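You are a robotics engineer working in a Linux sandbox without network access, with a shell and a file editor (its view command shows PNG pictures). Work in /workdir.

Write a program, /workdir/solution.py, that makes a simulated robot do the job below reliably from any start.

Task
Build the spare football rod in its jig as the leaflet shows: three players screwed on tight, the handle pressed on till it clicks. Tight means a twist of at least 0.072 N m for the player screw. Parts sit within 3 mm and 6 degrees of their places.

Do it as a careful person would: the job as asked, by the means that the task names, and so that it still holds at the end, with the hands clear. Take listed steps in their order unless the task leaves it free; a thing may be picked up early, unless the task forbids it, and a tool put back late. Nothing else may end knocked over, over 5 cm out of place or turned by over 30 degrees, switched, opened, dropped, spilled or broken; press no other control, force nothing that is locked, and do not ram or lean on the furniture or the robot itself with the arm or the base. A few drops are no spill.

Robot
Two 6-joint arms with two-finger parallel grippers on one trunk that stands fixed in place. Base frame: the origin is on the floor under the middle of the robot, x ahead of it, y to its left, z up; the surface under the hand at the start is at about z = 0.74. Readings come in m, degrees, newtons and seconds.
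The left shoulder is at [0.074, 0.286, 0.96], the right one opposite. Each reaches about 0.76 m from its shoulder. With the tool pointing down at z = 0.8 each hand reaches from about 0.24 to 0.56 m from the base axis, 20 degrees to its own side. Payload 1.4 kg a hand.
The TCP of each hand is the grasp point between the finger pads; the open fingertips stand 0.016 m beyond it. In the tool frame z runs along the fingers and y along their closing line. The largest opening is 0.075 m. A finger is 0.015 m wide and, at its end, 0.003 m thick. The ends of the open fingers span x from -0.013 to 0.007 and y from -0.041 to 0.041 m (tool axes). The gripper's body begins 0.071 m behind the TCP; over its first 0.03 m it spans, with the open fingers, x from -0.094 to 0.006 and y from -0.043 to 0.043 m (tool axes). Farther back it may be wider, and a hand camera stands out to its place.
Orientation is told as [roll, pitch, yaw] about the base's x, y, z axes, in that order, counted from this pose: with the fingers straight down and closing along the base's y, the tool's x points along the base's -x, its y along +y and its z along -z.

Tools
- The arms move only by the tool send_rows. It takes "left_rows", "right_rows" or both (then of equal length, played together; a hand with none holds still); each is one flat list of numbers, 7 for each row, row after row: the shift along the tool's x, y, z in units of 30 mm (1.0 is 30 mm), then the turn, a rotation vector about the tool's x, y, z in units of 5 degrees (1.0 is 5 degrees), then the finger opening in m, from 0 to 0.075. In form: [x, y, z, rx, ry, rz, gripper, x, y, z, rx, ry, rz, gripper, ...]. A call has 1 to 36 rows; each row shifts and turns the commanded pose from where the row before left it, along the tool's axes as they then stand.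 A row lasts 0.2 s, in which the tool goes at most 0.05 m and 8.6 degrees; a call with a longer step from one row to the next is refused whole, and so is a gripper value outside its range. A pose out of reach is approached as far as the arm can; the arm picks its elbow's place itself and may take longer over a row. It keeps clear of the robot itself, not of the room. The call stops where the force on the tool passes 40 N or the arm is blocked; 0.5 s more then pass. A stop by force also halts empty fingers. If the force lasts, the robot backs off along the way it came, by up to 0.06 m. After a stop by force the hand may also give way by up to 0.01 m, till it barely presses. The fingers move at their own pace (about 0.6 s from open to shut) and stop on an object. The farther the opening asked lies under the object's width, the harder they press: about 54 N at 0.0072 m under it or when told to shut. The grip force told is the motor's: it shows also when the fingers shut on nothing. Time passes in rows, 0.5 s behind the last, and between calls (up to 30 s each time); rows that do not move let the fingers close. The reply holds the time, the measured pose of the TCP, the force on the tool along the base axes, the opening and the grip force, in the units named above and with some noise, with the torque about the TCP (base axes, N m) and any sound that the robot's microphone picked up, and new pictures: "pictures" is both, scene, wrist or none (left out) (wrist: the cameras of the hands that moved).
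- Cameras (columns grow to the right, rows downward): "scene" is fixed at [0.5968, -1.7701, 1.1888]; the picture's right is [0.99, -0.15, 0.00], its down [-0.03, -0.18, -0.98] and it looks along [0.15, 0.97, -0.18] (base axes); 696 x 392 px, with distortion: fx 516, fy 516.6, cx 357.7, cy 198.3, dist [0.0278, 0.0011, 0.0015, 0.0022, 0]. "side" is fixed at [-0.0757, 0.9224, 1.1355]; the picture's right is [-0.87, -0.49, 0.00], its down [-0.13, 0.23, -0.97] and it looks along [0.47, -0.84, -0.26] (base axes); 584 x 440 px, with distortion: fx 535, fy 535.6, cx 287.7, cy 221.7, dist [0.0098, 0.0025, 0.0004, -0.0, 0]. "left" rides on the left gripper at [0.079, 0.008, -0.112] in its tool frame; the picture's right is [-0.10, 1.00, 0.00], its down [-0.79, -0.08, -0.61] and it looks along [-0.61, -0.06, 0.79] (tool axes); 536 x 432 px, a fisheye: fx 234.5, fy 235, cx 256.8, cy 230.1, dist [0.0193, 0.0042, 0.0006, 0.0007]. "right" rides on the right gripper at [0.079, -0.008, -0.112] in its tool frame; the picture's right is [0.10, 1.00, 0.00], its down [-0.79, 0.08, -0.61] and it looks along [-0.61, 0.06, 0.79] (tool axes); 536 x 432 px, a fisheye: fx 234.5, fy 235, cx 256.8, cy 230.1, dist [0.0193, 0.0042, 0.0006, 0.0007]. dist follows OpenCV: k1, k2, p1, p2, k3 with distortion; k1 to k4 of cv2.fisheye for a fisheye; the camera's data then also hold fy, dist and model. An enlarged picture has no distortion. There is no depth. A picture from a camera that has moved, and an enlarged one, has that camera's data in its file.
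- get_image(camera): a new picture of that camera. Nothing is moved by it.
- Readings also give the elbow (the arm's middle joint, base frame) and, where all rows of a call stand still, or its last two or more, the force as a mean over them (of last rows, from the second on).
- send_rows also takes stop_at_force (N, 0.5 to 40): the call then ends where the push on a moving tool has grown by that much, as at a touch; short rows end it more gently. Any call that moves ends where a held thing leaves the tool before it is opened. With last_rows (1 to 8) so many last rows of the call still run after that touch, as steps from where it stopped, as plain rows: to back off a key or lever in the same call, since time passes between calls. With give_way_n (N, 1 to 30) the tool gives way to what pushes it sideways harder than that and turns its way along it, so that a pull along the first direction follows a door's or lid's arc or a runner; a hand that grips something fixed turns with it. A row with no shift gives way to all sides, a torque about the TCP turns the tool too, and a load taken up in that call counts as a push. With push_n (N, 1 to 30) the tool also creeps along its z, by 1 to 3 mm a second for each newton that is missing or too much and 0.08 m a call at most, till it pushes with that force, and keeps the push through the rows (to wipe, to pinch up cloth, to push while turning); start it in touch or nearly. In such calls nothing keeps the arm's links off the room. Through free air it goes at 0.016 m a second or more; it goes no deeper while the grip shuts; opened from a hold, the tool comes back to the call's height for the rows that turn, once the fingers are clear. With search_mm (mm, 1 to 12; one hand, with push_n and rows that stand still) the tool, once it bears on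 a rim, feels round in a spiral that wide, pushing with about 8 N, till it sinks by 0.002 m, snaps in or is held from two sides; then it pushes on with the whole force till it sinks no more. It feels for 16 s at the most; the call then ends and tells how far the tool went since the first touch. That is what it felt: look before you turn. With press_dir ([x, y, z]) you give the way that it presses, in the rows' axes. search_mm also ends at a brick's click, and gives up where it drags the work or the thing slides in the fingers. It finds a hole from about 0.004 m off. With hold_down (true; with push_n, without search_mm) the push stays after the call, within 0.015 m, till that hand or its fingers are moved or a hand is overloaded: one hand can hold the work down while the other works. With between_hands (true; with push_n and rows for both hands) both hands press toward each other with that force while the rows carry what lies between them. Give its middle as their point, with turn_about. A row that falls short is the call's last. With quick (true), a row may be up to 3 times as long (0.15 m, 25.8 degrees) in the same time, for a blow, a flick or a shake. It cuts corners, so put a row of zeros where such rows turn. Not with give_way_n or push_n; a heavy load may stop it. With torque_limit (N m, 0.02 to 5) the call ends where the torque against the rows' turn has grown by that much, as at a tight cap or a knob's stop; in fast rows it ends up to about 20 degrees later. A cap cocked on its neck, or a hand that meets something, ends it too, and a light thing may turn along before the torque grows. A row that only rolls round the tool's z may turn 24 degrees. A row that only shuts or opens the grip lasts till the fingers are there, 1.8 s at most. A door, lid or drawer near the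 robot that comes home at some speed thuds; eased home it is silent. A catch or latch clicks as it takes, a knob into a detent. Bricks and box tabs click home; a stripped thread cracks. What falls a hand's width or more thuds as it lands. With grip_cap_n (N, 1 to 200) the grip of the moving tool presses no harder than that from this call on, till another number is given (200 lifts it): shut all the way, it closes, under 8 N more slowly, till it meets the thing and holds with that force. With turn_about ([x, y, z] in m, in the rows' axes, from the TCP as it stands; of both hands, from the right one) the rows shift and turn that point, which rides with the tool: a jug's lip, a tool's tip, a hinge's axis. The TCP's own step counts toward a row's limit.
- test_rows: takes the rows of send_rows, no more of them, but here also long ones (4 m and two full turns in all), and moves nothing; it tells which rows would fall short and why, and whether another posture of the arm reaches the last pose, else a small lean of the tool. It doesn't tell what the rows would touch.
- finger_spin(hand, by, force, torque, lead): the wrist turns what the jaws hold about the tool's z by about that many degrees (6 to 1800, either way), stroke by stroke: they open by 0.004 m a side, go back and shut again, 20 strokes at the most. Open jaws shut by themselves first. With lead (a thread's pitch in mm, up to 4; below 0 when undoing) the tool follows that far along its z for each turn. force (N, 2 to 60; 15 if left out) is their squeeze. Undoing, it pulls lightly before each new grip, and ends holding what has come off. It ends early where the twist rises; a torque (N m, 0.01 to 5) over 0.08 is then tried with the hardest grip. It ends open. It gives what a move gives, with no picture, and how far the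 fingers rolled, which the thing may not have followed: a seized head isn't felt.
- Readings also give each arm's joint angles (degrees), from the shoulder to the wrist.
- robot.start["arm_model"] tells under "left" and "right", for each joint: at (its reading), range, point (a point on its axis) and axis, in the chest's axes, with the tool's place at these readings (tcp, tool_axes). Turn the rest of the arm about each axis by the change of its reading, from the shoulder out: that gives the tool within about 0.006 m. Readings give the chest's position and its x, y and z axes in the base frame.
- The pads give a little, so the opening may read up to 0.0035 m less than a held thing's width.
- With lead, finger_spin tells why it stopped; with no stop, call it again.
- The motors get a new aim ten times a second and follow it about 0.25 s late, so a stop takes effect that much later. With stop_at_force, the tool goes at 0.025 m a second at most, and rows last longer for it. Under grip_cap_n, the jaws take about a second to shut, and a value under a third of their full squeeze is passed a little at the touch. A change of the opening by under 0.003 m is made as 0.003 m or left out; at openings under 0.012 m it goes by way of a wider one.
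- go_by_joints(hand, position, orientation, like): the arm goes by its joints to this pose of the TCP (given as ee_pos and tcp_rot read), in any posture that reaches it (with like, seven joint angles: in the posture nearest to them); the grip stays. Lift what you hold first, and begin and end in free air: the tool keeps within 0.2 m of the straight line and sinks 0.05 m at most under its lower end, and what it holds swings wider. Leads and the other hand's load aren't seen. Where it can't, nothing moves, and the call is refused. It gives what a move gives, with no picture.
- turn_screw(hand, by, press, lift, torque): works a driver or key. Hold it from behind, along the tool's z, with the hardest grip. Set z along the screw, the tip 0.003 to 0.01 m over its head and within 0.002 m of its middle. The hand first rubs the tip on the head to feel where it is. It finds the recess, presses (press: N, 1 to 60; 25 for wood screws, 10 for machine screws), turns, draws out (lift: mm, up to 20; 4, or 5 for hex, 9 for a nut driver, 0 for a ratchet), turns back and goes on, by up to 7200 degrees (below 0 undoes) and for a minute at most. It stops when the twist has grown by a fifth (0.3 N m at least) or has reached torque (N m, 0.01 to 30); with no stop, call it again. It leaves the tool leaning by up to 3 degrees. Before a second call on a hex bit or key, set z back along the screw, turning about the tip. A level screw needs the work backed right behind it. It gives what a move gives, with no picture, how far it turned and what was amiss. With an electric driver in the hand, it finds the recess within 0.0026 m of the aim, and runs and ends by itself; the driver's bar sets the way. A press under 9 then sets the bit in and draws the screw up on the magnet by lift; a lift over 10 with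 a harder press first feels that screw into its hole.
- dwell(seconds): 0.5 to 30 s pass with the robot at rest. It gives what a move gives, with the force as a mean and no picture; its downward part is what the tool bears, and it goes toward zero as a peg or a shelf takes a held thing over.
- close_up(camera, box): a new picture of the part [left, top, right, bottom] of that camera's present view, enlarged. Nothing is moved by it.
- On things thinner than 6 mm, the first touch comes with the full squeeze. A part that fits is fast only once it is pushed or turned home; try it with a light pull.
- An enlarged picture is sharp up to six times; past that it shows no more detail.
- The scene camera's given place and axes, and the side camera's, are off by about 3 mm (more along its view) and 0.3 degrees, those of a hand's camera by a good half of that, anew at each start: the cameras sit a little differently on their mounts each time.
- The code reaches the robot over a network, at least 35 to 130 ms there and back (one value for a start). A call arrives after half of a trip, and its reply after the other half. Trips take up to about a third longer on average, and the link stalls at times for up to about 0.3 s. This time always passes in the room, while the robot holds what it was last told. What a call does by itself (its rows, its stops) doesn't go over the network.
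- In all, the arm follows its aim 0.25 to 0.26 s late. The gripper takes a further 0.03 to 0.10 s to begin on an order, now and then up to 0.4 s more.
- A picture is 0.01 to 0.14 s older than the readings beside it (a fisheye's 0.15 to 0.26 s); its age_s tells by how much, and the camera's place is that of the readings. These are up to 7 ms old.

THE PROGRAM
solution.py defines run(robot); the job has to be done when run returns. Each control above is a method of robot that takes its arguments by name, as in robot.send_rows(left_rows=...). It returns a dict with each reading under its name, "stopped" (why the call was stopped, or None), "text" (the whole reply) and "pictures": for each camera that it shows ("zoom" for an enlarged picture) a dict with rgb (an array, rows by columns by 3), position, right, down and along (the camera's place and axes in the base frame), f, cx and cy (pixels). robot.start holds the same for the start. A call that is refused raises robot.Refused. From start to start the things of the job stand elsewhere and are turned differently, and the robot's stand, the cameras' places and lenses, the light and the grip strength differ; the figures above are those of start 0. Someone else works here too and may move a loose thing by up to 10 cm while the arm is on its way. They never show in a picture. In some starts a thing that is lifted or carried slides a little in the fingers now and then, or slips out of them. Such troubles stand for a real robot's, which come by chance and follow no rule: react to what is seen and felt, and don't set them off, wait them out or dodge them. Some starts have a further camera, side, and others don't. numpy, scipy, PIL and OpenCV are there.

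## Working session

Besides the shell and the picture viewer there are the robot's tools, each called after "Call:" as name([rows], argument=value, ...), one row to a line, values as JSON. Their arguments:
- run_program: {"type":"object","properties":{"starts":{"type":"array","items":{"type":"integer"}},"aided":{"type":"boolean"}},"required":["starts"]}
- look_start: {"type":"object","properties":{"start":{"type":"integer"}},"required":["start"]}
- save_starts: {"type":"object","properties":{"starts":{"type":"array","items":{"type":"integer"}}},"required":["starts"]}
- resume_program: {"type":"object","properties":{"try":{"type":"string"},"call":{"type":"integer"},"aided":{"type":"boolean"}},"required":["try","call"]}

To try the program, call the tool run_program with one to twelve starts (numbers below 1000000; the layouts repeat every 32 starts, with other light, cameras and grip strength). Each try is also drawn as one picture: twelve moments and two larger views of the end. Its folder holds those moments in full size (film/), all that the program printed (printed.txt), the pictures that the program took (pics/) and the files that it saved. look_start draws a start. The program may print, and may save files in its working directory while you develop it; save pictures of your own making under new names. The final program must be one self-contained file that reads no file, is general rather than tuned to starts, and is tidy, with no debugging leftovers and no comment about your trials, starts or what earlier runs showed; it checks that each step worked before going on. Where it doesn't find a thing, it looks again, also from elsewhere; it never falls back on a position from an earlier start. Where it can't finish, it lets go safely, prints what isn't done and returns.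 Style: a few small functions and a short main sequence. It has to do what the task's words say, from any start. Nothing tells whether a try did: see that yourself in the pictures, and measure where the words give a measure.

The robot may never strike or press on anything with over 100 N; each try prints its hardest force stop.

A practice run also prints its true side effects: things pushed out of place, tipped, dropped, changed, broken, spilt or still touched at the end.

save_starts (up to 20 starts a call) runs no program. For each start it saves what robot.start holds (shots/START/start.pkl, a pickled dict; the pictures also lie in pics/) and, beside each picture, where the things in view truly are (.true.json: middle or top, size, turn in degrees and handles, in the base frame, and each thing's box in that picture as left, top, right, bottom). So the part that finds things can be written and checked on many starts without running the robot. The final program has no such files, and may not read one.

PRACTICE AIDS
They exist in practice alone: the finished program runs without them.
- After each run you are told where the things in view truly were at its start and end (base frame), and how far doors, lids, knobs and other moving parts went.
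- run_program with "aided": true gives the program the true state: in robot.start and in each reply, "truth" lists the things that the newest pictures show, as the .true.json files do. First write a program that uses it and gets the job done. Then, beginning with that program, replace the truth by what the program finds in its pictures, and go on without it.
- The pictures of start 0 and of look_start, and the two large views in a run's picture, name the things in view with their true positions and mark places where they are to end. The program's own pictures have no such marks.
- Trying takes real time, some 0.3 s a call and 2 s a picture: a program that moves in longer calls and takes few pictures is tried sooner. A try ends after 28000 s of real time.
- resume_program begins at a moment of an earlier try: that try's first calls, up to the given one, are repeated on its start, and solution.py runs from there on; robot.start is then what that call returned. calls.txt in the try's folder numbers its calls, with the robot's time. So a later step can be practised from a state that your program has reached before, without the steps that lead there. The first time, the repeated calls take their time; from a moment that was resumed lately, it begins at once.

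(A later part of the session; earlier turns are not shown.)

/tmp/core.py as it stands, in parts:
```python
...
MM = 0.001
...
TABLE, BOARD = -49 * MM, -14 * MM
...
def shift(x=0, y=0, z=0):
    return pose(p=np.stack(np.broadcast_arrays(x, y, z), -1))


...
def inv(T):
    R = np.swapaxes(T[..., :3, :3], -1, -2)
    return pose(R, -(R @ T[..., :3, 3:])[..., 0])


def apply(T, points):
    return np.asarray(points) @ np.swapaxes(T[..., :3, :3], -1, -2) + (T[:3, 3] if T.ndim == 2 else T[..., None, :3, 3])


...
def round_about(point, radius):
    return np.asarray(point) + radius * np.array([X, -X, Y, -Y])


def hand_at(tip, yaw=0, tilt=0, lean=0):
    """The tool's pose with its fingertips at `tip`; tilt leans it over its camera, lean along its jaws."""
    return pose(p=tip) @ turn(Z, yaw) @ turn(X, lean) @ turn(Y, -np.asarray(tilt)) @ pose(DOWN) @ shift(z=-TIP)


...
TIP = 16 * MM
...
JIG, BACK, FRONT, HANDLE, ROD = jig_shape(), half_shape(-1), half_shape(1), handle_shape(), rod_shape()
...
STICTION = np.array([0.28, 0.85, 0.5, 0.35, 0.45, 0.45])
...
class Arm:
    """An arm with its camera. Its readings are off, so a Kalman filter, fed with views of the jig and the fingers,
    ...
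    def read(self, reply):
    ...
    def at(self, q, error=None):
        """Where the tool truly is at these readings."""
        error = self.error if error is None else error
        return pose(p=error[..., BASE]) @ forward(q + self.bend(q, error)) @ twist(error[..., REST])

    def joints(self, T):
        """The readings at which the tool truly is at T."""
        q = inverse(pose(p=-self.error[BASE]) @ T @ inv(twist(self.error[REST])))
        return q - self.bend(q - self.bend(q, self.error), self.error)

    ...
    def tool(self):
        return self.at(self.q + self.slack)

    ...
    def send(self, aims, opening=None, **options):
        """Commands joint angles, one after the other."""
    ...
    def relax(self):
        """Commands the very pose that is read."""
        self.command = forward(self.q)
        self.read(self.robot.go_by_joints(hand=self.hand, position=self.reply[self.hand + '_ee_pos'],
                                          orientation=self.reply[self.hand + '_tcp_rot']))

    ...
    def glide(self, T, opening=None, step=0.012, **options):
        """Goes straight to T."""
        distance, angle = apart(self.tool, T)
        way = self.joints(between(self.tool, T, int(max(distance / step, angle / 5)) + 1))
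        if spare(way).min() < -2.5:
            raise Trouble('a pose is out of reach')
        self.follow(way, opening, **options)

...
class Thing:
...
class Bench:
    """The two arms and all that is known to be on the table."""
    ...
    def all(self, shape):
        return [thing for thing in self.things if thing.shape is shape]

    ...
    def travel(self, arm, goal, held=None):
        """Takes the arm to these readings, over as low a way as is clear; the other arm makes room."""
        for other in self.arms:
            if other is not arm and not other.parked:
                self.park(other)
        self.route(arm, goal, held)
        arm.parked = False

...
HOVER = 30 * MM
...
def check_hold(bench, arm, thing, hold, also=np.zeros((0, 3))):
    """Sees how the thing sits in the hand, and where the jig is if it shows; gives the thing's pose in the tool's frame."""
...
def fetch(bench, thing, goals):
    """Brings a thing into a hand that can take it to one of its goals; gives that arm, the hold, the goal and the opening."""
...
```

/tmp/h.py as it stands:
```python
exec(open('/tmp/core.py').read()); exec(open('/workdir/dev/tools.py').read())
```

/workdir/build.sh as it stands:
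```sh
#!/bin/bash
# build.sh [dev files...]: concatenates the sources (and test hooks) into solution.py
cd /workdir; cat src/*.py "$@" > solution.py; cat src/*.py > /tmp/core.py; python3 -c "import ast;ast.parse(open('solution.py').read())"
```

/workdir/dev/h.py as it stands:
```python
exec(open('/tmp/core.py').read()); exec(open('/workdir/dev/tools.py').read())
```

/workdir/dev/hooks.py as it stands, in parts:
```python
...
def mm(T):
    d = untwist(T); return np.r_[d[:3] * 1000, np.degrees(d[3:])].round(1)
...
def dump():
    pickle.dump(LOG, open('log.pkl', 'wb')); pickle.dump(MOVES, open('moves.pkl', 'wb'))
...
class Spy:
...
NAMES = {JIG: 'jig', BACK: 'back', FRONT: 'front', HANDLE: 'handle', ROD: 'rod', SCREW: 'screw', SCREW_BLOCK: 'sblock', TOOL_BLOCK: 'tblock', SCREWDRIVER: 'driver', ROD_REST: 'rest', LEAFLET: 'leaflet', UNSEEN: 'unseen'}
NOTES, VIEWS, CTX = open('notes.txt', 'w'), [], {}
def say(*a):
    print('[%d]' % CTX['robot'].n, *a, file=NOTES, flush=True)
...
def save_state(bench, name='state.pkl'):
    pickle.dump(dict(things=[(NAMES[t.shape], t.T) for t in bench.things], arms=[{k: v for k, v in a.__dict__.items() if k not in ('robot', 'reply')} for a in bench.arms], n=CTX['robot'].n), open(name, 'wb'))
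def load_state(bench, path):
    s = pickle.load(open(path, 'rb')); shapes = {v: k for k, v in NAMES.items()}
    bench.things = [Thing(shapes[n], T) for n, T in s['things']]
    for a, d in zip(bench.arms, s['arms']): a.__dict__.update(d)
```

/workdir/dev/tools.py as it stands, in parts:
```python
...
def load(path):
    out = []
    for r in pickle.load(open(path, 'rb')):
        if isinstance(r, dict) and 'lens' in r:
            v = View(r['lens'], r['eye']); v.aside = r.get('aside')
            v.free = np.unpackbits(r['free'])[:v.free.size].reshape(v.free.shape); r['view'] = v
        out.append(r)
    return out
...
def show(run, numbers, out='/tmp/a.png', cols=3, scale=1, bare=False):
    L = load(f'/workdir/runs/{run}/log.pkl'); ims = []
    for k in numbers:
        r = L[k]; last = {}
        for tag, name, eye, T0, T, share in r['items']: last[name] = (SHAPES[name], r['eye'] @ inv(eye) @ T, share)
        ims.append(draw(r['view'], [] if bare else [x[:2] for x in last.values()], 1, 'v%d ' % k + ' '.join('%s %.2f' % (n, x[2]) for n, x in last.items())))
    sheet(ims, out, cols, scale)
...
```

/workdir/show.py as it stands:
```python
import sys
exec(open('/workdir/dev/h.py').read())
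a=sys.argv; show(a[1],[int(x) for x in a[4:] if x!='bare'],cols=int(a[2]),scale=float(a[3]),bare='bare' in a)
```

Call:
run_program(starts=[10], aided=true)

```text
start 10: the program ran to its end; ended at 234 s after 162 calls; force stops 0; side effects: none; picture: runs/015_start10/film.png
truly, at the start (base frame, m): drilled steel rod middle [0.674, 0.071, 0.762], turned 91.0 degrees; player back half middle [0.467, 0.413, 0.749], turned -75.0 degrees; player front half middle [0.383, -0.037, 0.747], turned -143.0 degrees; player back half middle [0.417, 0.281, 0.749], turned 17.0 degrees; player front half middle [0.405, -0.215, 0.747], turned -6.0 degrees; player back half middle [0.406, 0.089, 0.749], turned -151.0 degrees; player front half middle [0.468, -0.379, 0.747], turned 116.0 degrees; player screw middle [0.617, -0.13, 0.743], turned -178.0 degrees; player screw middle [0.488, -0.316, 0.743], turned -121.0 degrees; player screw middle [0.35, -0.177, 0.743], turned 140.0 degrees; rod handle middle [0.601, -0.274, 0.756], turned -93.0 degrees; screw block middle [0.485, -0.24, 0.75], turned -90.0 degrees; electric cross screwdriver middle [0.6, -0.391, 0.899], turned 0.0 degrees; way bar (green end pushed in: it drives in; red: o middle [0.6, -0.396, 0.848], slid to 0.005 (shut -0.005, open 0.005); electric cross screwdriver shaft middle [0.6, -0.39, 0.795], turned to -0.0 degrees (shut 0.0, open 360.0); tool block middle [0.6, -0.39, 0.775], turned 0.0 degrees
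truly, at the end (base frame, m): drilled steel rod middle [0.674, 0.071, 0.762], turned 91.0 degrees; player back half middle [0.525, 0.28, 0.779], turned -90.0 degrees; player front half middle [0.383, -0.037, 0.747], turned -143.0 degrees; player back half middle [0.522, 0.09, 0.781], turned -91.0 degrees; player front half middle [0.405, -0.215, 0.747], turned -6.0 degrees; player back half middle [0.525, -0.1, 0.779], turned -90.0 degrees; player front half middle [0.468, -0.379, 0.747], turned 116.0 degrees; player screw middle [0.617, -0.13, 0.743], turned -178.0 degrees; player screw middle [0.488, -0.316, 0.743], turned -121.0 degrees; player screw middle [0.35, -0.177, 0.743], turned 140.0 degrees; rod handle middle [0.601, -0.274, 0.756], turned -93.0 degrees; screw block middle [0.485, -0.24, 0.75], turned -90.0 degrees; rod rest middle [0.674, 0.071, 0.751], turned -89.0 degrees; electric cross screwdriver shaft middle [0.6, -0.39, 0.795], turned to -0.0 degrees (shut 0.0, open 360.0); tool block middle [0.6, -0.39, 0.775], turned 0.0 degrees; way bar (green end pushed in: it drives in; red: o middle [0.6, -0.396, 0.848], slid to 0.005 (shut -0.005, open 0.005)
truly, parts that move: way bar (green end pushed in: it drives in; red: o slides from -5 (shut) to 5 (open) mm: 5 at the start, 5 to 5 on the way, 5 at the end; electric cross screwdriver shaft turns from 0 (shut) to 360 (open) degrees: -0 at the start, -0 to -0 on the way, -0 at the end
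END [ 1.6 -0.7 -3.   0.6 -0.6  0. ]
END [-1.8 -0.4 -1.7  0.2  3.  -0.7]
END [ 2.   0.3 -1.2  0.  -0.3 -0.1]
```

```bash
cd /workdir && cut -c1-170 runs/015_start10/notes.txt | awk 'NR<=14 || NR>28' | head -90
```

```text
[1] v0 fix jig 0.98 (40.4 -45.8 -15.0 | 3.2 -1.6 -0.1) moved [ 4.4 -4.2 -1.6  0.7 -1.7 -0. ]
[2] v1 fix jig 0.95 (23.9 -3.4 22.8 | 0.6 -3.2 -1.0) moved [ 9.3  8.5 -4.4  0.5  1.8  3. ]
[8] v2 fix jig 0.88 (2.4 -1.6 -0.9 | -0.1 0.9 -0.2) moved [ 2.4 -1.6 -0.9 -0.1  0.9 -0.2]
[11] v3 fix jig 0.95 (-0.1 -0.3 2.1 | -1.5 0.4 -0.3) moved [-0.1 -0.3  2.1 -1.5  0.4 -0.3]
[14] v4 fix jig 0.98 (0.7 -2.2 -0.0 | -0.4 0.5 0.1) moved [ 0.7 -2.2 -0.  -0.4  0.5  0.1]
[17] v5 fix jig 0.83 (-1.8 -1.7 -1.8 | 0.0 0.3 -0.4) moved [-1.8 -1.7 -1.8  0.   0.3 -0.4]
[24] v6 fix jig 0.97 (9.9 6.8 -3.5 | 1.1 -0.8 0.3) moved [ 9.9  6.8 -3.5  1.1 -0.8  0.3]
[27] v7 fix jig 0.95 (8.8 13.3 4.1 | 0.3 0.1 -0.3) moved [ 8.8 13.3  4.1  0.3  0.1 -0.3]
[30] v8 fix jig 0.93 (-4.5 4.8 -0.7 | 0.3 0.1 0.3) moved [-4.5  4.8 -0.7  0.3  0.1  0.3]
[33] v9 fix jig 0.95 (-4.1 -0.8 -0.1 | 0.1 0.6 -0.4) moved [-4.1 -0.8 -0.1  0.1  0.6 -0.4]
[49] v10 fix jig 1.00 (-0.2 -1.9 -1.5 | -0.5 0.2 -0.1) moved [-0.2 -1.9 -1.5 -0.5  0.2 -0.1]
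[55] v11 fix jig 1.00 (0.7 0.5 -3.6 | -0.9 0.4 -0.6) moved [ 0.7  0.5 -3.6 -0.9  0.4 -0.6]
[58] v12 fix jig 0.90 (-3.8 1.2 2.1 | 0.1 0.6 0.2) moved [-3.8  1.2  2.1  0.1  0.6  0.2]
[66] v13 fix jig 0.95 (1.0 -0.8 -2.2 | -0.2 -0.3 -0.1) moved [ 1.  -0.8 -2.2 -0.2 -0.3 -0.1]
[78] rest (125.0 18.0 -27.0 | 0.0 0.0 90.5)
[78] leaflet (224.0 0.0 -49.0 | 0.0 0.0 -4.0)
[78] screw (-204.0 -282.0 -44.5 | 0.0 0.0 64.0)
[78] screw (73.0 -204.0 -44.5 | 0.0 0.0 -104.0)
[78] screw (-43.0 -409.0 -44.5 | 0.0 0.0 168.0)
[81] v16 near back 0.93 (-59.0 329.5 -35.0 | 0.0 0.0 16.0) moved [-2.1  0.1  0.   0.   0.   0. ]
[81] v16 refine back 0.81 (-58.6 329.7 -33.3 | 0.3 0.7 15.6) moved [ 0.5  0.1  1.7  0.3  0.7 -0.4]
[81] PLAN left back (-58.6 329.7 -33.3 | 0.3 0.7 15.6) grip (-17.4 0.0 7.5 | 0.0 -5.0 0.0) 0.046 to (0.0 190.0 0.0 | 0.0 0.0 0.0) True
[85] v17 near back 0.89 (-53.6 331.7 -35.0 | 0.0 0.0 16.0) moved [ 5.4  0.6 -1.6 -0.3 -0.7  0.4]
[85] v17 refine back 0.84 (-57.5 330.6 -31.3 | 0.5 -0.3 15.2) moved [-4.1  0.   3.7  0.5 -0.3 -0.8]
[87] v18 near back 0.87 (-54.0 332.6 -35.0 | 0.0 0.0 16.0) moved [ 3.9  1.  -3.7 -0.5  0.3  0.8]
[87] v18 refine back 0.84 (-57.9 331.1 -32.3 | 0.4 -0.2 15.6) moved [-4.2 -0.3  2.7  0.4 -0.2 -0.4]
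[88] grip off [ 0.5  0.3  0.  -0.1  0.1  0. ] q [15. 49. 86. 37.  2. -0.]
[94] v19 refine back 0.78 (0.4 190.5 28.5 | -0.1 0.2 0.0) moved [ 0.4 -0.  -0.4  0.1  0.  -0.4]
[94] v19 fix jig 0.94 (-0.6 0.3 1.2 | -0.5 0.5 -0.4) moved [-0.6  0.3  1.2 -0.5  0.5 -0.4]
[94] at [-0.4  0.1 29.1  0.2 -0.   0.3]
[96] v20 refine back 0.75 (-1.9 189.4 12.6 | -0.3 0.7 -0.2) moved [-1.  -0.1  0.7 -0.3  0.3 -0.2]
[96] at [-1.9 -0.6 12.6 -0.3  0.7 -0.2]
[98] v21 refine back 0.82 (-1.9 190.9 6.4 | 0.2 0.3 0.2) moved [ 0.2  0.1  0.3  0.  -0.1  0.1]
[98] at [-1.9  0.9  6.4  0.2  0.3  0.2]
[100] v22 refine back 0.76 (-1.2 189.7 6.2 | -0.2 0.1 -0.0) moved [ 0.2 -0.1 -0.1 -0.  -0.1 -0.1]
[100] at [-1.2 -0.3  6.2 -0.2  0.1 -0. ]
[102] v23 refine back 0.86 (0.8 190.4 -1.5 | 0.2 -0.4 0.1) moved [ 0.8 -0.2 -1.   0.1 -0.3  0.1]
[102] at [ 0.8  0.4 -1.5  0.2 -0.4  0.1]
[106] v24 refine back 0.83 (2.0 187.6 -1.8 | 0.4 -0.5 0.2) moved [ 1.2 -2.8 -0.3  0.2 -0.2  0.1]
[106] v24 fix jig 0.84 (0.9 -1.7 1.7 | -0.0 0.2 0.2) moved [ 0.9 -1.7  1.7 -0.   0.2  0.2]
[106] END [ 1.6 -0.7 -3.   0.6 -0.6  0. ]
[109] v25 fix jig 0.92 (0.3 1.0 -3.2 | 0.8 0.2 0.5) moved [ 0.3  1.  -3.2  0.8  0.2  0.5]
[109] v25 near back 0.86 (-132.5 209.5 -35.0 | 0.0 0.0 104.0) moved [1.1 0.2 0.  0.  0.  0. ]
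[109] v25 refine back 0.92 (-132.7 210.3 -33.8 | 0.2 0.6 106.8) moved [0.8 0.  1.2 0.1 0.6 2.8]
[109] PLAN left back (-132.7 210.3 -33.8 | 0.2 0.6 106.8) grip (-18.8 0.0 7.8 | 0.0 -10.0 0.0) 0.046 to (0.0 0.0 0.0 | 0.0 0.0 0.0) True
[113] v26 near back 0.78 (-133.7 215.3 -35.0 | 0.0 0.0 104.0) moved [ 5.1 -0.5 -1.1 -0.1 -0.6 -2.8]
[113] v26 refine back 0.85 (-133.9 212.5 -32.7 | 0.1 -0.1 106.5) moved [-2.6  0.9  2.3  0.1 -0.1  2.5]
[115] v27 near back 0.63 (-133.4 214.5 -35.0 | 0.0 0.0 104.0) moved [ 1.8 -1.  -2.3 -0.1  0.1 -2.5]
[115] v27 refine back 0.83 (-133.5 212.6 -32.4 | 0.1 -0.1 107.0) moved [-1.9  0.5  2.6  0.1 -0.1  3. ]
[116] grip off [-0.8  1.6  0.3 -0.2 -0.3  0.1] q [  -1.   33.  115.   33.   12. -108.]
[122] v28 refine back 0.84 (1.0 -0.9 33.4 | 0.3 -0.3 0.7) moved [-0.1  0.2  0.   0.5 -0.1  0.7]
[122] v28 fix jig 0.89 (0.1 -1.1 1.4 | -0.7 0.7 0.2) moved [ 0.1 -1.1  1.4 -0.7  0.7  0.2]
[122] at [ 0.5 -0.1 32.4  0.8 -0.6  0.5]
[124] v29 refine back 0.78 (-1.2 -1.3 11.7 | 0.5 -0.0 -0.2) moved [ 0.1 -0.1 -0.4  0.2 -0.1 -0. ]
[124] v29 fix jig 0.89 (-0.5 -0.5 -0.1 | -0.2 0.3 -0.0) moved [-0.5 -0.5 -0.1 -0.2  0.3 -0. ]
[124] at [-0.8 -0.9 11.9  0.6 -0.2 -0.3]
[126] v30 refine back 0.84 (-3.2 0.3 2.8 | 0.2 0.4 -0.2) moved [ 0.3  0.2 -0.1  0.  -0.1  0. ]
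[126] at [-3.2  0.3  2.8  0.2  0.4 -0.2]
[128] v31 refine back 0.79 (-2.1 0.8 6.7 | -0.1 0.5 -0.0) moved [-0.6 -0.1  0.6 -0.   0.1 -0. ]
[128] at [-2.1  0.8  6.7 -0.1  0.5 -0. ]
[130] v32 refine back 0.87 (-1.2 0.8 2.0 | 0.0 0.2 -0.1) moved [ 0.4 -0.  -0.4  0.  -0.1 -0. ]
[130] at [-1.2  0.8  2.   0.   0.2 -0.1]
[134] v33 refine back 0.85 (-1.1 0.1 -0.1 | 0.2 2.9 -1.0) moved [ 0.1 -0.6 -2.1  0.2  2.7 -0.9]
[134] v33 fix jig 0.92 (0.6 0.6 2.0 | -0.1 0.2 -0.3) moved [ 0.6  0.6  2.  -0.1  0.2 -0.3]
[134] END [-1.8 -0.4 -1.7  0.2  3.  -0.7]
[137] v34 fix jig 0.93 (-2.2 -1.6 0.0 | -0.4 0.3 0.3) moved [-2.2 -1.6  0.  -0.4  0.3  0.3]
[137] v34 near back 0.86 (-129.5 -18.5 -35.0 | 0.0 0.0 -64.0) moved [0.2 2.7 0.  0.  0.  0. ]
[137] v34 refine back 0.86 (-128.8 -17.9 -32.3 | -0.4 -0.5 -61.2) moved [-0.2  0.9  2.7 -0.4 -0.5  2.8]
[137] PLAN left back (-128.8 -17.9 -32.3 | -0.4 -0.5 -61.2) grip (-26.3 0.0 7.1 | 0.0 -40.0 0.0) 0.046 to (0.0 -190.0 0.0 | 0.0 0.0 0.0) True
[141] v35 near back 0.69 (-128.3 -27.9 -35.0 | 0.0 0.0 -64.0) moved [ 9.  -4.4 -2.8  0.4  0.5 -2.8]
[141] v35 refine back 0.87 (-130.8 -21.1 -31.3 | -0.5 -0.3 -61.7) moved [-7.3  0.8  3.7 -0.5 -0.3  2.3]
[143] v36 near back 0.72 (-125.8 -31.1 -35.0 | 0.0 0.0 -64.0) moved [11.2 -0.3 -3.8  0.5  0.3 -2.3]
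[143] v36 refine back 0.76 (-130.2 -20.7 -31.3 | -0.5 -0.2 -61.6) moved [-11.2   0.6   3.7  -0.5  -0.3   2.4]
[144] grip off [ 4.1 -2.3 -0.4  0.3  0.6 -0.3] q [-26.  29. 132. -18. -21.  28.]
[150] v37 refine back 0.86 (-3.1 -189.2 23.3 | 0.5 0.6 0.5) moved [-0.2  0.3 -0.1  0.3 -0.   0.5]
[150] v37 fix jig 0.87 (-2.1 0.7 1.0 | -0.3 0.7 0.1) moved [-2.1  0.7  1.  -0.3  0.7  0.1]
[150] at [-1.9  0.1 21.3  0.8  0.1  0.4]
[152] v38 refine back 0.86 (-0.6 -189.3 11.0 | 0.1 0.2 -0.1) moved [ 0.4  0.1 -0.1 -0.1 -0.1 -0. ]
[152] v38 fix jig 0.89 (-0.5 -0.3 0.8 | -0.2 0.1 0.2) moved [-0.5 -0.3  0.8 -0.2  0.1  0.2]
[152] at [-0.7  1.1  9.9  0.2  0.2 -0.2]
[154] v39 refine back 0.86 (-0.1 -188.7 8.7 | 0.1 0.0 0.2) moved [ 0.  -0.3  0.1 -0.1 -0.1 -0.1]
[154] v39 fix jig 0.88 (-0.0 0.5 -0.6 | 0.1 0.0 -0.1) moved [-0.   0.5 -0.6  0.1  0.  -0.1]
[154] at [ 0.   0.8  9.4 -0.  -0.   0.3]
[156] v40 refine back 0.84 (1.1 -191.7 9.2 | -0.3 -0.0 -0.3) moved [-0.3 -0.4 -0.4 -0.1  0.2 -0.1]
[156] v40 fix jig 0.86 (-0.3 -0.3 -0.7 | -0.1 0.1 0.1) moved [-0.3 -0.3 -0.7 -0.1  0.1  0.1]
[156] at [ 1.  -1.4  9.4 -0.3 -0.1 -0.4]
[158] v41 refine back 0.92 (0.2 -189.6 0.5 | -0.2 -0.5 0.2) moved [-0.8  0.5  0.8  0.2 -0.2  0. ]
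[158] at [ 0.2  0.4  0.5 -0.2 -0.5  0.2]
[162] v42 refine back 0.83 (1.8 -189.3 0.7 | 0.1 -0.3 -0.2) moved [ 1.6  0.3  0.2  0.3  0.1 -0.3]
[162] v42 fix jig 0.90 (0.0 0.4 2.6 | 0.1 -0.0 -0.1) moved [ 0.   0.4  2.6  0.1 -0.  -0.1]
```

```bash
cd /workdir && python3 show.py 015_start10 3 1 18 21 23 24 33 41
```

```text
(no output)
```

View /tmp/a.png

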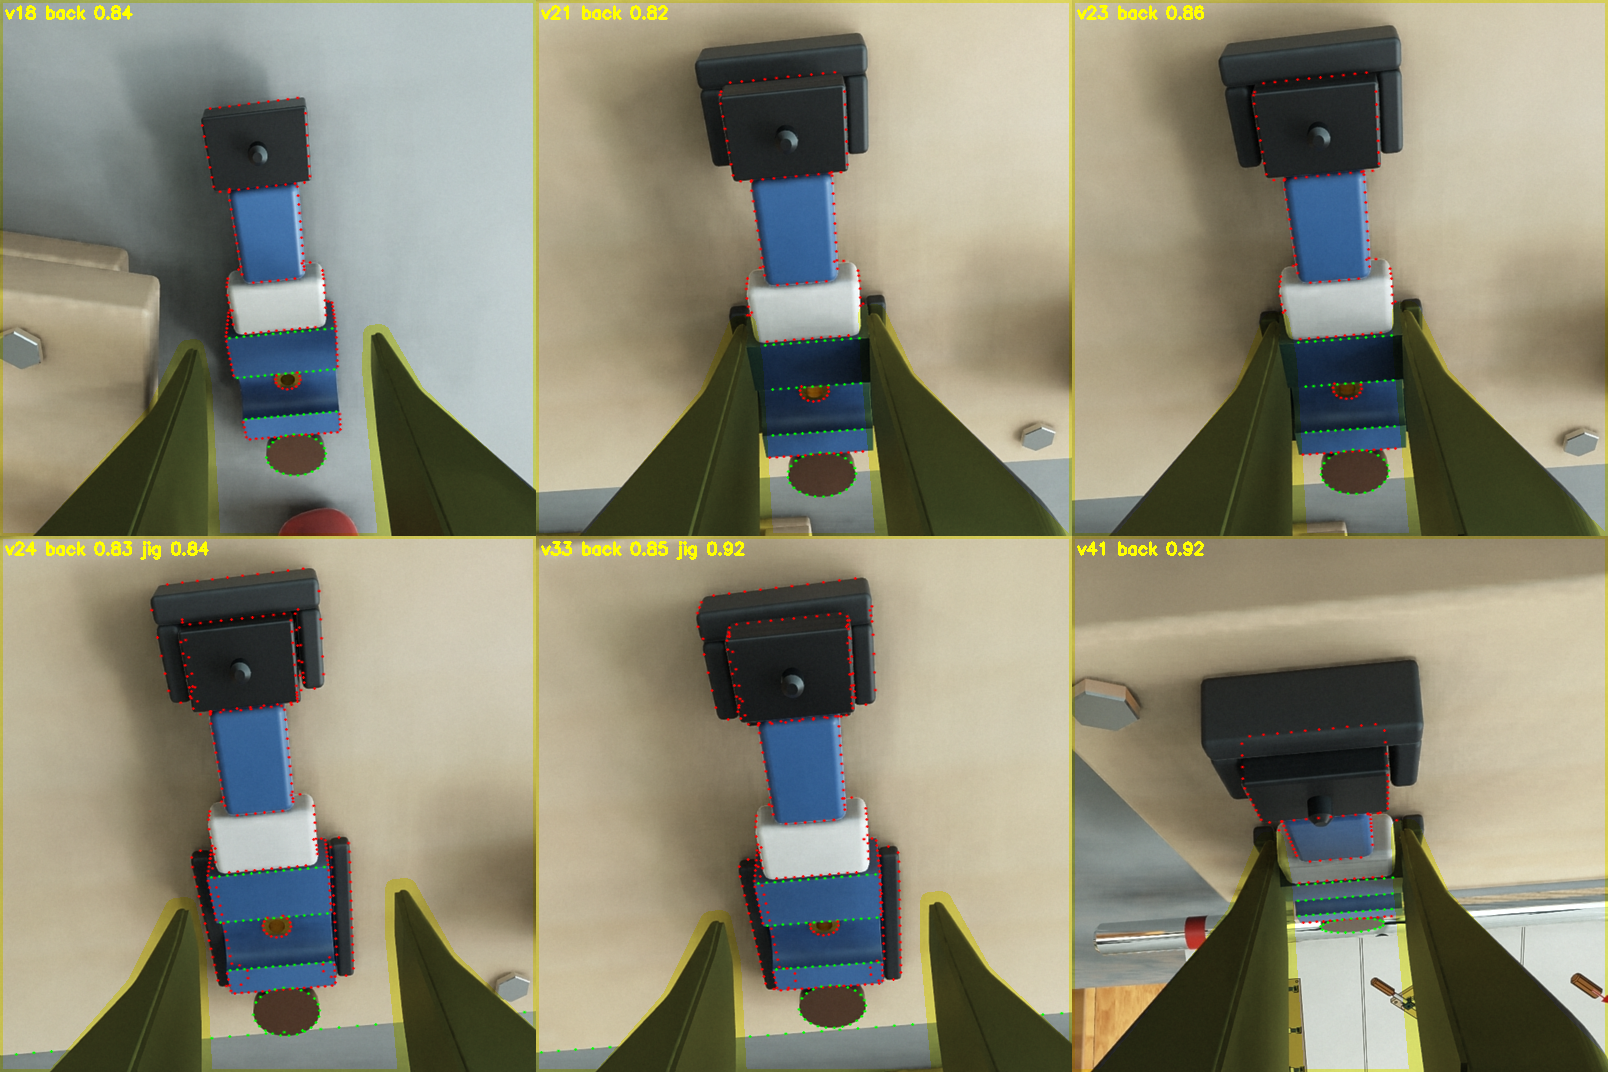

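```bash
cd /workdir && cat > /tmp/t.py <<'E'
exec(open('/workdir/dev/h.py').read())
runs=['013_start1','013_start10']+[f'014_start{n}' for n in (3,5,7,9,10,11)]+['015_start10']
for run in runs:
  M=pickle.load(open(f'/workdir/runs/{run}/moves.pkl','rb'))
  for hand in ('left','right'):
    D=[m for m in M if m['hand']==hand]
    out=[]
    for j in range(6):
        up,dn=[],[]
        for m in D:
            a=np.r_[m['aim0'][j],m['aims'][:,j]]
            if len(a)<4: continue
            d=a[-1]-a[-4]; 
            if abs(d)>1.5 and abs(a[-1]-a[-2])>.1 and (a[-1]-a[-2])*d>0: (up if d>0 else dn).append(m['aim'][j]-m['q'][j])
        out.append('%5.2f~%.2f %5.2f~%.2f'%(np.median(up),np.std(up),np.median(dn),np.std(dn)) if len(up)>1 and len(dn)>1 else ' '*21)
    print(run[4:].ljust(7),hand[0],'|'.join(out))
M=pickle.load(open(f'/workdir/runs/015_start10/moves.pkl','rb'))
for m in M[-32:]:
    if np.abs(m['aim']-m['aim0']).max()>.01: print(len(m['aims']),'daim',(m['aim']-m['aim0']).round(1),'dq',(m['q']-m['q0']).round(1),'lead',(m['aim']-m['q']).round(2))
E
python3 /tmp/t.py 2>&1 | tail -50
```

```text
start1  l  0.22~0.16 -0.28~0.05| 0.77~0.13 -0.73~0.26| 0.52~0.16 -0.87~0.17| 0.78~0.14 -0.64~0.33| 0.52~0.25 -0.51~0.17| 0.42~0.22 -0.53~0.23
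start1  r  0.32~0.03 -0.20~0.11| 0.52~0.24 -0.88~0.29| 0.48~0.42 -0.73~0.44| 0.41~0.38 -0.36~0.28| 0.31~0.10 -0.30~0.19| 0.51~0.11 -0.50~0.03
start10 l  0.40~0.09 -0.22~0.12| 0.70~0.31 -0.91~0.11| 0.31~0.15 -0.29~0.38| 0.13~0.13 -0.42~0.36| 0.27~0.19 -0.54~0.09| 0.37~0.10 -0.38~0.18
start10 r                      |                     |                     | 0.76~0.48 -0.68~0.10| 0.37~0.06 -0.41~0.16| 0.34~0.20 -0.50~0.04
start3  l  0.30~0.14 -0.24~0.14| 0.67~0.69 -1.03~0.21| 0.28~0.51 -0.52~0.96| 0.12~0.32 -0.27~0.19|                     | 0.20~0.21 -0.51~0.17
start3  r  0.25~0.15 -0.51~0.18|                     | 0.97~0.66 -0.73~0.04| 0.18~0.28 -0.33~0.07| 0.62~0.13 -0.73~0.10| 0.36~0.09 -0.55~0.16
start5  l                      |                     |                     |                     |                     |                     
start5  r  0.22~0.16 -0.43~0.13|                     |                     |                     |                     | 0.48~0.05 -0.55~0.15
start7  l                      |                     |                     |                     |                     |                     
start7  r                      |                     | 0.25~0.40 -0.55~0.09|                     |                     | 0.49~0.07 -0.21~0.15
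start9  l                      | 0.65~0.12 -0.93~0.34| 0.61~0.34 -0.49~0.02|                     |                     |                     
start9  r  0.20~0.07 -0.29~0.09|                     |                     |                     |                     | 0.18~0.20 -0.46~0.05
start10 l  0.21~0.11 -0.32~0.06| 0.86~0.43 -1.03~0.42| 0.24~0.12 -0.51~0.71| 0.44~0.11 -0.31~0.02|                     | 0.36~0.12 -0.26~0.06
start10 r  0.26~0.06 -0.34~0.20|                     |                     |                     | 0.37~0.09 -0.58~0.18| 0.51~0.12 -0.42~0.03
start11 l  0.11~0.10 -0.08~0.02|                     |                     |                     |                     |                     
start11 r  0.19~0.11 -0.29~0.06| 0.89~0.27 -0.83~0.24| 0.17~0.36 -0.60~0.39|                     |                     | 0.48~0.02 -0.53~0.19
start10 l  0.25~0.09 -0.31~0.10| 0.83~0.36 -0.83~0.36| 0.33~0.20 -0.89~0.46| 0.57~0.38 -0.51~0.27|                     | 0.33~0.12 -0.44~0.04
start10 r  0.19~0.05 -0.38~0.11|                     |                     |                     | 0.44~0.01 -0.32~0.14| 0.51~0.16 -0.40~0.11
1 daim [ 0.  -0.  -1.   0.1 -0.8  1.3] dq [-0.1  0.  -0.  -0.1 -0.4  0.5] lead [-0.01  0.45 -0.8  -0.2  -0.21  0.46]
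3 daim [ 0.1  1.1  1.5 -1.2  0.8 -0.3] dq [ 0.1  0.6  0.4 -1.2  0.3 -0. ] lead [ 0.05  0.91  0.29 -0.2   0.3   0.22]
6 daim [-0.1 -3.8 -3.9  5.8  0.  -0.2] dq [-0.  -1.8 -2.4  4.7 -0.1 -0. ] lead [-0.26 -1.01 -1.13  0.83 -0.33 -0.26]
6 daim [ -0.8   8.  -10.2  24.2  -1.3   3.2] dq [-0.8  5.3 -9.3 23.7 -1.4  2.8] lead [-0.27  1.69 -2.03  1.39 -0.25  0.15]
22 daim [   3.3  -31.    62.3  -43.     9.8 -109.4] dq [   2.9  -30.2   59.9  -41.2    9.4 -108.8] lead [ 0.14  0.82  0.33 -0.47  0.18 -0.39]
4 daim [-0.9  1.8  1.3 -3.2  0.9  1.8] dq [-0.6  1.9  1.5 -3.3  0.7  0.8] lead [-0.2   0.76  0.15 -0.31  0.42  0.62]
4 daim [ 0.2  2.1  0.5 -2.5  0.  -1.7] dq [ 0.1  2.1  0.3 -2.3  0.2 -0.6] lead [-0.03  0.83  0.31 -0.53  0.21 -0.46]
3 daim [ 0.1 -5.9 -2.3  6.7 -0.   0.2] dq [-0.  -4.3 -1.4  5.8 -0.   0.2] lead [-0.03 -0.8  -0.71  0.52  0.21 -0.11]
25 daim [-24.   34.2 -66.6  20.   -6.1  84.9] dq [-23.8  32.6 -67.5  21.1  -5.6  84.4] lead [-0.24  0.86  0.12 -0.64 -0.28  0.39]
7 daim [ 1.2  0.7  3.4 -3.5 -1.2  0.7] dq [ 0.4  0.8  3.1 -3.6 -0.8  0.6] lead [ 0.55  0.76  0.46 -0.51 -0.76  0.41]
2 daim [ 0.   0.2  0.6 -0.7 -0.3 -0.2] dq [ 0.2  0.1  1.8 -1.4 -0.7  0.1] lead [ 0.38  0.78 -0.73  0.28 -0.35  0.12]
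2 daim [-0.   0.1 -1.   0.8  0.  -0.3] dq [ 0.2  0.1 -1.   0.8 -0.3 -0.1] lead [ 0.13  0.71 -0.72  0.29 -0.06 -0.11]
3 daim [-0.8  0.6  1.9 -2.3  0.8 -0.2] dq [-0.4  0.2  0.6 -1.   0.2 -0.1] lead [-0.31  1.14  0.53 -1.06  0.57 -0.25]
6 daim [ 0.2 -3.2 -4.6  6.4 -0.2 -0.1] dq [ 0.  -1.2 -3.3  5.   0.3 -0.2] lead [-0.11 -0.94 -1.36  0.93  0.16 -0.08]
11 daim [-23.2  -2.    6.7  16.7   7.9  69.3] dq [-23.   -1.8   5.   17.6   7.7  68.9] lead [-0.41 -1.12  0.36 -0.05  0.34  0.26]
27 daim [ 21.5 -34.1  77.8 -89.2 -34.3 -16.9] dq [ 21.1 -36.   77.9 -89.3 -33.5 -17. ] lead [-0.01  0.76  0.32  0.06 -0.51  0.39]
4 daim [ 0.   3.1  0.4 -3.2  1.1 -1. ] dq [-0.   3.1  0.3 -2.8  0.3 -0.4] lead [ 0.14  0.55  0.42 -0.4   0.31 -0.29]
4 daim [ 0.4  2.8  0.3 -3.1  0.   0.2] dq [ 0.2  2.6  0.6 -2.8  0.1  0.1] lead [ 0.26  0.74  0.1  -0.71  0.24 -0.14]
3 daim [-0.2 -7.4 -1.5  7.4  0.   0.2] dq [-0.2 -6.2 -0.6  7.   0.1  0.1] lead [ 0.22 -0.45 -0.88  0.22  0.12  0.01]
31 daim [-21.9  43.8 -86.3  48.8  49.5 -68.7] dq [-21.5  43.  -87.2  49.4  49.8 -68.6] lead [-0.17  0.38  0.03 -0.34 -0.18 -0.08]
4 daim [ 1.1 -1.4  3.3 -3.5 -1.   1.4] dq [ 0.7 -0.2  2.8 -3.2 -0.9  0.9] lead [ 0.23 -0.83  0.53 -0.65 -0.25  0.4 ]
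1 daim [-0.2  1.9 -1.1 -0.   0.8 -1.4] dq [-0.1  0.2 -0.1 -0.1  0.3 -0.9] lead [ 0.13  0.89 -0.51 -0.63  0.23 -0.15]
1 daim [-0.1  0.   0.   0.  -0.8  1.2] dq [ 0.1  0.1 -0.2 -0.6 -0.2  0.9] lead [ 0.    0.77 -0.31 -0.03 -0.34  0.12]
4 daim [-0.2  0.7  1.7 -1.5  1.1 -1.3] dq [-0.1  0.3  1.8 -2.2  0.3 -0.8] lead [-0.07  1.14 -0.37  0.64  0.41 -0.33]
6 daim [ 0.1 -3.3 -4.1  5.3 -0.1  0.2] dq [-0.  -1.2 -3.   4.8  0.2  0. ] lead [ 0.09 -1.29 -0.86  0.73  0.26  0.01]
```

```bash
cd /workdir && cat > mkstate.py <<'E'
import sys,base64,pickle
s=pickle.load(open(sys.argv[1],'rb'))
for a in s['arms']: a.pop('lens',None)
open('/workdir/dev/state.py','w').write('\nimport base64\nSTATE = base64.b64decode(%r)\n'%base64.b64encode(pickle.dumps(s)))
print('call',s['n'])
E
python3 - <<'E'
s=open('/workdir/dev/hooks.py').read()
a=s.index('def load_state')
s=s[:a]+'''def resumed(robot):
    s = pickle.loads(STATE); shapes = {v: k for k, v in NAMES.items()}
    robot = CTX['robot'] = Spy(robot); robot.n = s['n']
    bench = Bench.__new__(Bench); bench.unseen = None; bench.arms = []
    bench.things = [Thing(shapes[n], T) for n, T in s['things']]
    for d in s['arms']:
        a = Arm.__new__(Arm); a.__dict__.update(d); a.robot = robot; a.lens = dict(a.lens0, rgb=np.zeros((432, 536, 3))); bench.arms.append(a)
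    return bench
'''
s=s.replace("    pickle.dump(dict(things=","    for a in bench.arms: a.lens0 = {k: v for k, v in a.lens.items() if k != 'rgb'}\n    pickle.dump(dict(things=")
open('/workdir/dev/hooks.py','w').write(s)
import pickle
s=pickle.load(open('/workdir/runs/015_start10/state.pkl','rb'))
for a in s['arms']: a['lens0']={k:v for k,v in a['lens'].items() if k!='rgb'}
pickle.dump(s,open('/workdir/runs/015_start10/state.pkl','wb'))
E
python3 mkstate.py runs/015_start10/state.pkl; sed -n 76,80p runs/015_start10/calls.txt
cat > dev/e10.py <<'E'

def run(robot):
    bench = resumed(robot); robot = CTX['robot']
    try:
        thing = max(bench.all(BACK), key=lambda t: t.T[1, 3])
        arm, hold, goal, opening = fetch(bench, thing, shift(y=.19)[None])
        goal = goal @ shift(x=.0015, z=-.002)
        bench.travel(arm, arm.joints(shift(z=HOVER) @ goal @ inv(hold)), thing)
        for dx, dy in ((0, 0), (0, 2), (-2, 0), (2.5, 0), (-2, -2), (2, -3), (0, 0), (1, 1)):
            hold = check_hold(bench, arm, thing, hold, round_about(goal[:3, 3] + (-.02, 0, -.014), .05))
            arm.glide(shift(dx * MM, dy * MM, 7.5 * MM) @ goal @ inv(hold), step=0.003)
            before = mm(inv(goal) @ arm.tool @ hold); t0 = arm.reply['clock']
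            r = robot.send_rows(**{arm.hand + '_rows': [0, 0, 0, 0, 0, 0, 0] * 2}, push_n=8, search_mm=5, press_dir=(-arm.tool[2, :3]).tolist())
            arm.read(r)
            say('SEARCH', before, mm(inv(goal) @ arm.tool @ hold), round(r['clock'] - t0, 1), r['stopped'], r['text'].split('clock')[0][:330])
            hold = check_hold(bench, arm, thing, hold)
            say('SEEN', mm(inv(goal) @ thing.T))
            arm.relax()
            say('RELAXED', mm(inv(goal) @ arm.tool @ hold))
            arm.glide(shift(z=20 * MM) @ goal @ inv(hold), step=0.003)
    finally:
        dump()
E
./build.sh dev/hooks.py dev/state.py dev/e10.py
```

```text
call 78
76 118.3 s test_rows
77 121.7 s send_rows
78 122.0 s close_up
79 137.6 s test_rows
80 141.0 s send_rows
```

Call:
resume_program(try="015_start10", call=78, aided=true)

```text
start 10: the program ran to its end; ended at 322 s after 63 calls; force stops 0; side effects: rod back1 is still touched; picture: runs/016_start10/film.png
truly, at the start (base frame, m): drilled steel rod middle [0.674, 0.071, 0.762], turned 91.0 degrees; player back half middle [0.467, 0.413, 0.749], turned -75.0 degrees; player front half middle [0.383, -0.037, 0.747], turned -143.0 degrees; player back half middle [0.417, 0.281, 0.749], turned 17.0 degrees; player front half middle [0.405, -0.215, 0.747], turned -6.0 degrees; player back half middle [0.406, 0.089, 0.749], turned -151.0 degrees; player front half middle [0.468, -0.379, 0.747], turned 116.0 degrees; player screw middle [0.617, -0.13, 0.743], turned -178.0 degrees; player screw middle [0.488, -0.316, 0.743], turned -121.0 degrees; player screw middle [0.35, -0.177, 0.743], turned 140.0 degrees; rod handle middle [0.601, -0.274, 0.756], turned -93.0 degrees; screw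 block middle [0.485, -0.24, 0.75], turned -90.0 degrees; electric cross screwdriver middle [0.6, -0.391, 0.899], turned 0.0 degrees; way bar (green end pushed in: it drives in; red: o middle [0.6, -0.396, 0.848], slid to 0.005 (shut -0.005, open 0.005); electric cross screwdriver shaft middle [0.6, -0.39, 0.795], turned to -0.0 degrees (shut 0.0, open 360.0); tool block middle [0.6, -0.39, 0.775], turned 0.0 degrees
truly, at the end (base frame, m): drilled steel rod middle [0.674, 0.071, 0.762], turned 91.0 degrees; player back half middle [0.524, 0.28, 0.796], turned -89.0 degrees; player front half middle [0.383, -0.037, 0.747], turned -143.0 degrees; player back half middle [0.417, 0.281, 0.749], turned 17.0 degrees; player front half middle [0.405, -0.215, 0.747], turned -6.0 degrees; player back half middle [0.406, 0.089, 0.749], turned -151.0 degrees; player front half middle [0.468, -0.379, 0.747], turned 116.0 degrees; player screw middle [0.617, -0.13, 0.743], turned -178.0 degrees; player screw middle [0.488, -0.316, 0.743], turned -121.0 degrees; player screw middle [0.35, -0.177, 0.743], turned 140.0 degrees; rod handle middle [0.601, -0.274, 0.756], turned -93.0 degrees; cross screwdriver middle [0.645, 0.474, 0.755], turned 20.0 degrees; rod rest middle [0.674, 0.071, 0.751], turned -89.0 degrees; electric cross screwdriver middle [0.6, -0.391, 0.899], turned 0.0 degrees; spare rod leaflet middle [0.858, -0.007, 0.873], turned -94.0 degrees; way bar (green end pushed in: it drives in; red: o middle [0.6, -0.396, 0.848], slid to 0.005 (shut -0.005, open 0.005)
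truly, parts that move: way bar (green end pushed in: it drives in; red: o slides from -5 (shut) to 5 (open) mm: 5 at the start, 5 to 5 on the way, 5 at the end; electric cross screwdriver shaft turns from 0 (shut) to 360 (open) degrees: -0 at the start, -0 to -0 on the way, -0 at the end
```

```bash
cd /workdir && grep -E "SEARCH|SEEN|RELAX" runs/016_start10/notes.txt | cut -c1-520
```

```text
[96] SEARCH [-3.2 -0.5  4.9 -0.   0.9 -0.3] [-0.6  0.4 -0.6  0.2 -1.4 -0.2] 18.3 None 
[97] SEEN [-0.8  0.3 -0.7 -0.  -1.6 -0.6]
[98] RELAXED [-1.1  0.7  1.6  0.1 -1.6 -0.5]
[102] SEARCH [-2.1  0.8  6.  -0.1  0.3 -0.1] [-0.6  1.  -0.7 -0.2 -1.8 -0.1] 18.0 None 
[103] SEEN [-0.8  1.  -0.8 -0.5 -1.6 -0.3]
[104] RELAXED [-0.4  1.4  1.7 -0.4 -1.7 -0.3]
[108] SEARCH [-3.1 -0.6  7.9  0.1  0.3  0.4] [-0.8 -1.4 -1.  -0.2 -1.4  0.3] 17.8 None 
[109] SEEN [-1.  -1.6 -1.3 -0.2  1.6  0.1]
[110] RELAXED [-0.5 -1.3  1.1 -0.1  1.4  0.1]
[114] SEARCH [0.9 0.6 6.6 0.2 0.3 0.3] [ 2.7  1.3  3.2  0.2 -5.2  0.7] 17.9 None 
[115] SEEN [ 3.4  1.5  2.3  0.1 -2.8  0.8]
[116] RELAXED [ 3.3  1.8  4.1  0.2 -2.8  0.9]
[120] SEARCH [-3.  -3.   8.7 -0.1  0.2  0.3] [-4.1 -5.   4.2 -0.2 -6.3  0.6] 17.8 None 
[121] SEEN [-3.5 -5.   3.2 -0.3 -0.   0.6]
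[122] RELAXED [-2.5 -4.7  5.7 -0.2 -0.3  0.6]
[126] SEARCH [ 2.8 -1.9  9.1  0.1 -0.3  0.2] [ -0.3  -3.3   4.7  -1.  -10.7   0.1] 17.8 None 
[127] SEEN [-0.4 -3.3  2.7 -1.4  0.7 -0.2]
[128] RELAXED [ 1.5 -3.8  5.5 -1.6  0.3 -0.2]
[132] SEARCH [-0.9 -0.7  6.4 -0.2  0.2 -0.1] [-0.5 -0.4  4.6  1.6 -5.8  0.6] 17.5 None 
[133] SEEN [ 0.5 -0.3  4.2  1.6 -4.9  0.5]
[134] RELAXED [ 1.4  0.4  6.7  1.8 -5.3  0.7]
[138] SEARCH [-2.   0.6  5.   0.1  0.7 -0. ] [-2.   0.8  5.5 -0.4 -6.6 -0.2] 17.3 None 
[139] SEEN [-2.2  0.8  5.3 -0.3 -5.3 -0.2]
[140] RELAXED [-1.2  0.9  7.6 -0.3 -5.6 -0.1]
```

```bash
cd /workdir
cat > dev/e11.py <<'E'

def run(robot):
    bench = resumed(robot); robot = CTX['robot']
    arm = bench.arms[0]
    try:
        for tip, tilt in (((-.016, .19, .04), 5), ((0, 0, .06), 50)):
            T = hand_at(np.array(tip), 0, tilt)
            bench.travel(arm, arm.joints(T))
            q = arm.joints(T); up = arm.joints(shift(z=.001) @ T) - q
            lead = -np.sign(up) * STICTION * np.array([0, 1, 1, 1, 0, 0])
            side = np.array([0, 0, 0, 0, 1.5, 1.5]); j0 = np.array([1, 0, 0, 0, 0, 0])
            def prof(h, n, extra, wait=0):
                top = q + up * h - lead
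                return [top + extra, top + extra, top, top] + [q + lead + up * h * (1 - (k + 1) / n) for k in range(n)] + [q + lead] * wait
            P = {'h10 n3': prof(10, 3, 0 * side), 'h10 n3 side': prof(10, 3, side), 'h10 n3 side j0': prof(10, 3, side + j0), 'h10 n1': prof(10, 1, side),
                 'h10 n8': prof(10, 8, side), 'h20 n4': prof(20, 4, side), 'h20 n10': prof(20, 10, side),
                 'ease': prof(15, 0, side) + [q + lead + up * h for h in (8, 4, 2, 1, .5, 0)]}
            for j in (3, 4):
                e = np.eye(6)[j]; P['only %d' % j] = [q + 2 * e, q + 2 * e, q + e, q]
            amp = np.array([1, 1, 1, 1, 1, 1.]) * STICTION * np.array([1, -1, 1, 1, 1, 1])
            P['dither'] = [q + amp * a * s for k, a in enumerate(np.linspace(2.4, .6, 10)) for s in [(-1) ** k] * 2] + [q]
            for name, rows in P.items():
                Q, E = [], []
                for k in range(9):
                    d = np.random.default_rng(k).normal(size=6) * .1
                    arm.send(np.array(rows) + d * (0 if name == 'h10 n3' else (np.abs(np.ptp(rows, axis=0)) > .3)))
                    dd = arm.aim - rows[-1]
                    Q.append(arm.q - dd - q); E.append((apply(arm.at(arm.q - dd), TIP * Z) - tip) * 1000)
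                say(tilt, name.ljust(15), 'tip', np.mean(E[1:], 0).round(1), np.std(E[1:], 0).round(2), 'q', np.mean(Q[1:], 0).round(1), np.std(Q[1:], 0).round(2))
            say('up', up)
    finally:
        dump()
E
./build.sh dev/hooks.py dev/state.py dev/e11.py
```

```text
(no output)
```

Call:
resume_program(try="015_start10", call=78, aided=true)

```text
start 10: the program ran to its end; ended at 603 s after 303 calls; force stops 0; side effects: none; picture: runs/017_start10/film.png
truly, at the start (base frame, m): drilled steel rod middle [0.674, 0.071, 0.762], turned 91.0 degrees; player back half middle [0.467, 0.413, 0.749], turned -75.0 degrees; player front half middle [0.383, -0.037, 0.747], turned -143.0 degrees; player back half middle [0.417, 0.281, 0.749], turned 17.0 degrees; player front half middle [0.405, -0.215, 0.747], turned -6.0 degrees; player back half middle [0.406, 0.089, 0.749], turned -151.0 degrees; player front half middle [0.468, -0.379, 0.747], turned 116.0 degrees; player screw middle [0.617, -0.13, 0.743], turned -178.0 degrees; player screw middle [0.488, -0.316, 0.743], turned -121.0 degrees; player screw middle [0.35, -0.177, 0.743], turned 140.0 degrees; rod handle middle [0.601, -0.274, 0.756], turned -93.0 degrees; screw block middle [0.485, -0.24, 0.75], turned -90.0 degrees; electric cross screwdriver middle [0.6, -0.391, 0.899], turned 0.0 degrees; way bar (green end pushed in: it drives in; red: o middle [0.6, -0.396, 0.848], slid to 0.005 (shut -0.005, open 0.005); electric cross screwdriver shaft middle [0.6, -0.39, 0.795], turned to -0.0 degrees (shut 0.0, open 360.0); tool block middle [0.6, -0.39, 0.775], turned 0.0 degrees
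truly, at the end (base frame, m): drilled steel rod middle [0.674, 0.071, 0.762], turned 91.0 degrees; player back half middle [0.467, 0.413, 0.749], turned -75.0 degrees; player front half middle [0.383, -0.037, 0.747], turned -143.0 degrees; player back half middle [0.417, 0.281, 0.749], turned 17.0 degrees; player front half middle [0.405, -0.215, 0.747], turned -6.0 degrees; player back half middle [0.406, 0.089, 0.749], turned -151.0 degrees; player front half middle [0.468, -0.379, 0.747], turned 116.0 degrees; player screw middle [0.617, -0.13, 0.743], turned -178.0 degrees; player screw middle [0.488, -0.316, 0.743], turned -121.0 degrees; player screw middle [0.35, -0.177, 0.743], turned 140.0 degrees; rod handle middle [0.601, -0.274, 0.756], turned -93.0 degrees; rod rest middle [0.674, 0.071, 0.751], turned -89.0 degrees; spare rod leaflet middle [0.858, -0.007, 0.873], turned -94.0 degrees; screw block middle [0.485, -0.24, 0.75], turned -90.0 degrees; cross screwdriver middle [0.645, 0.474, 0.755], turned 20.0 degrees; electric cross screwdriver middle [0.6, -0.391, 0.899], turned 0.0 degrees
truly, parts that move: way bar (green end pushed in: it drives in; red: o slides from -5 (shut) to 5 (open) mm: 5 at the start, 5 to 5 on the way, 5 at the end; electric cross screwdriver shaft turns from 0 (shut) to 360 (open) degrees: -0 at the start, -0 to -0 on the way, -0 at the end
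```

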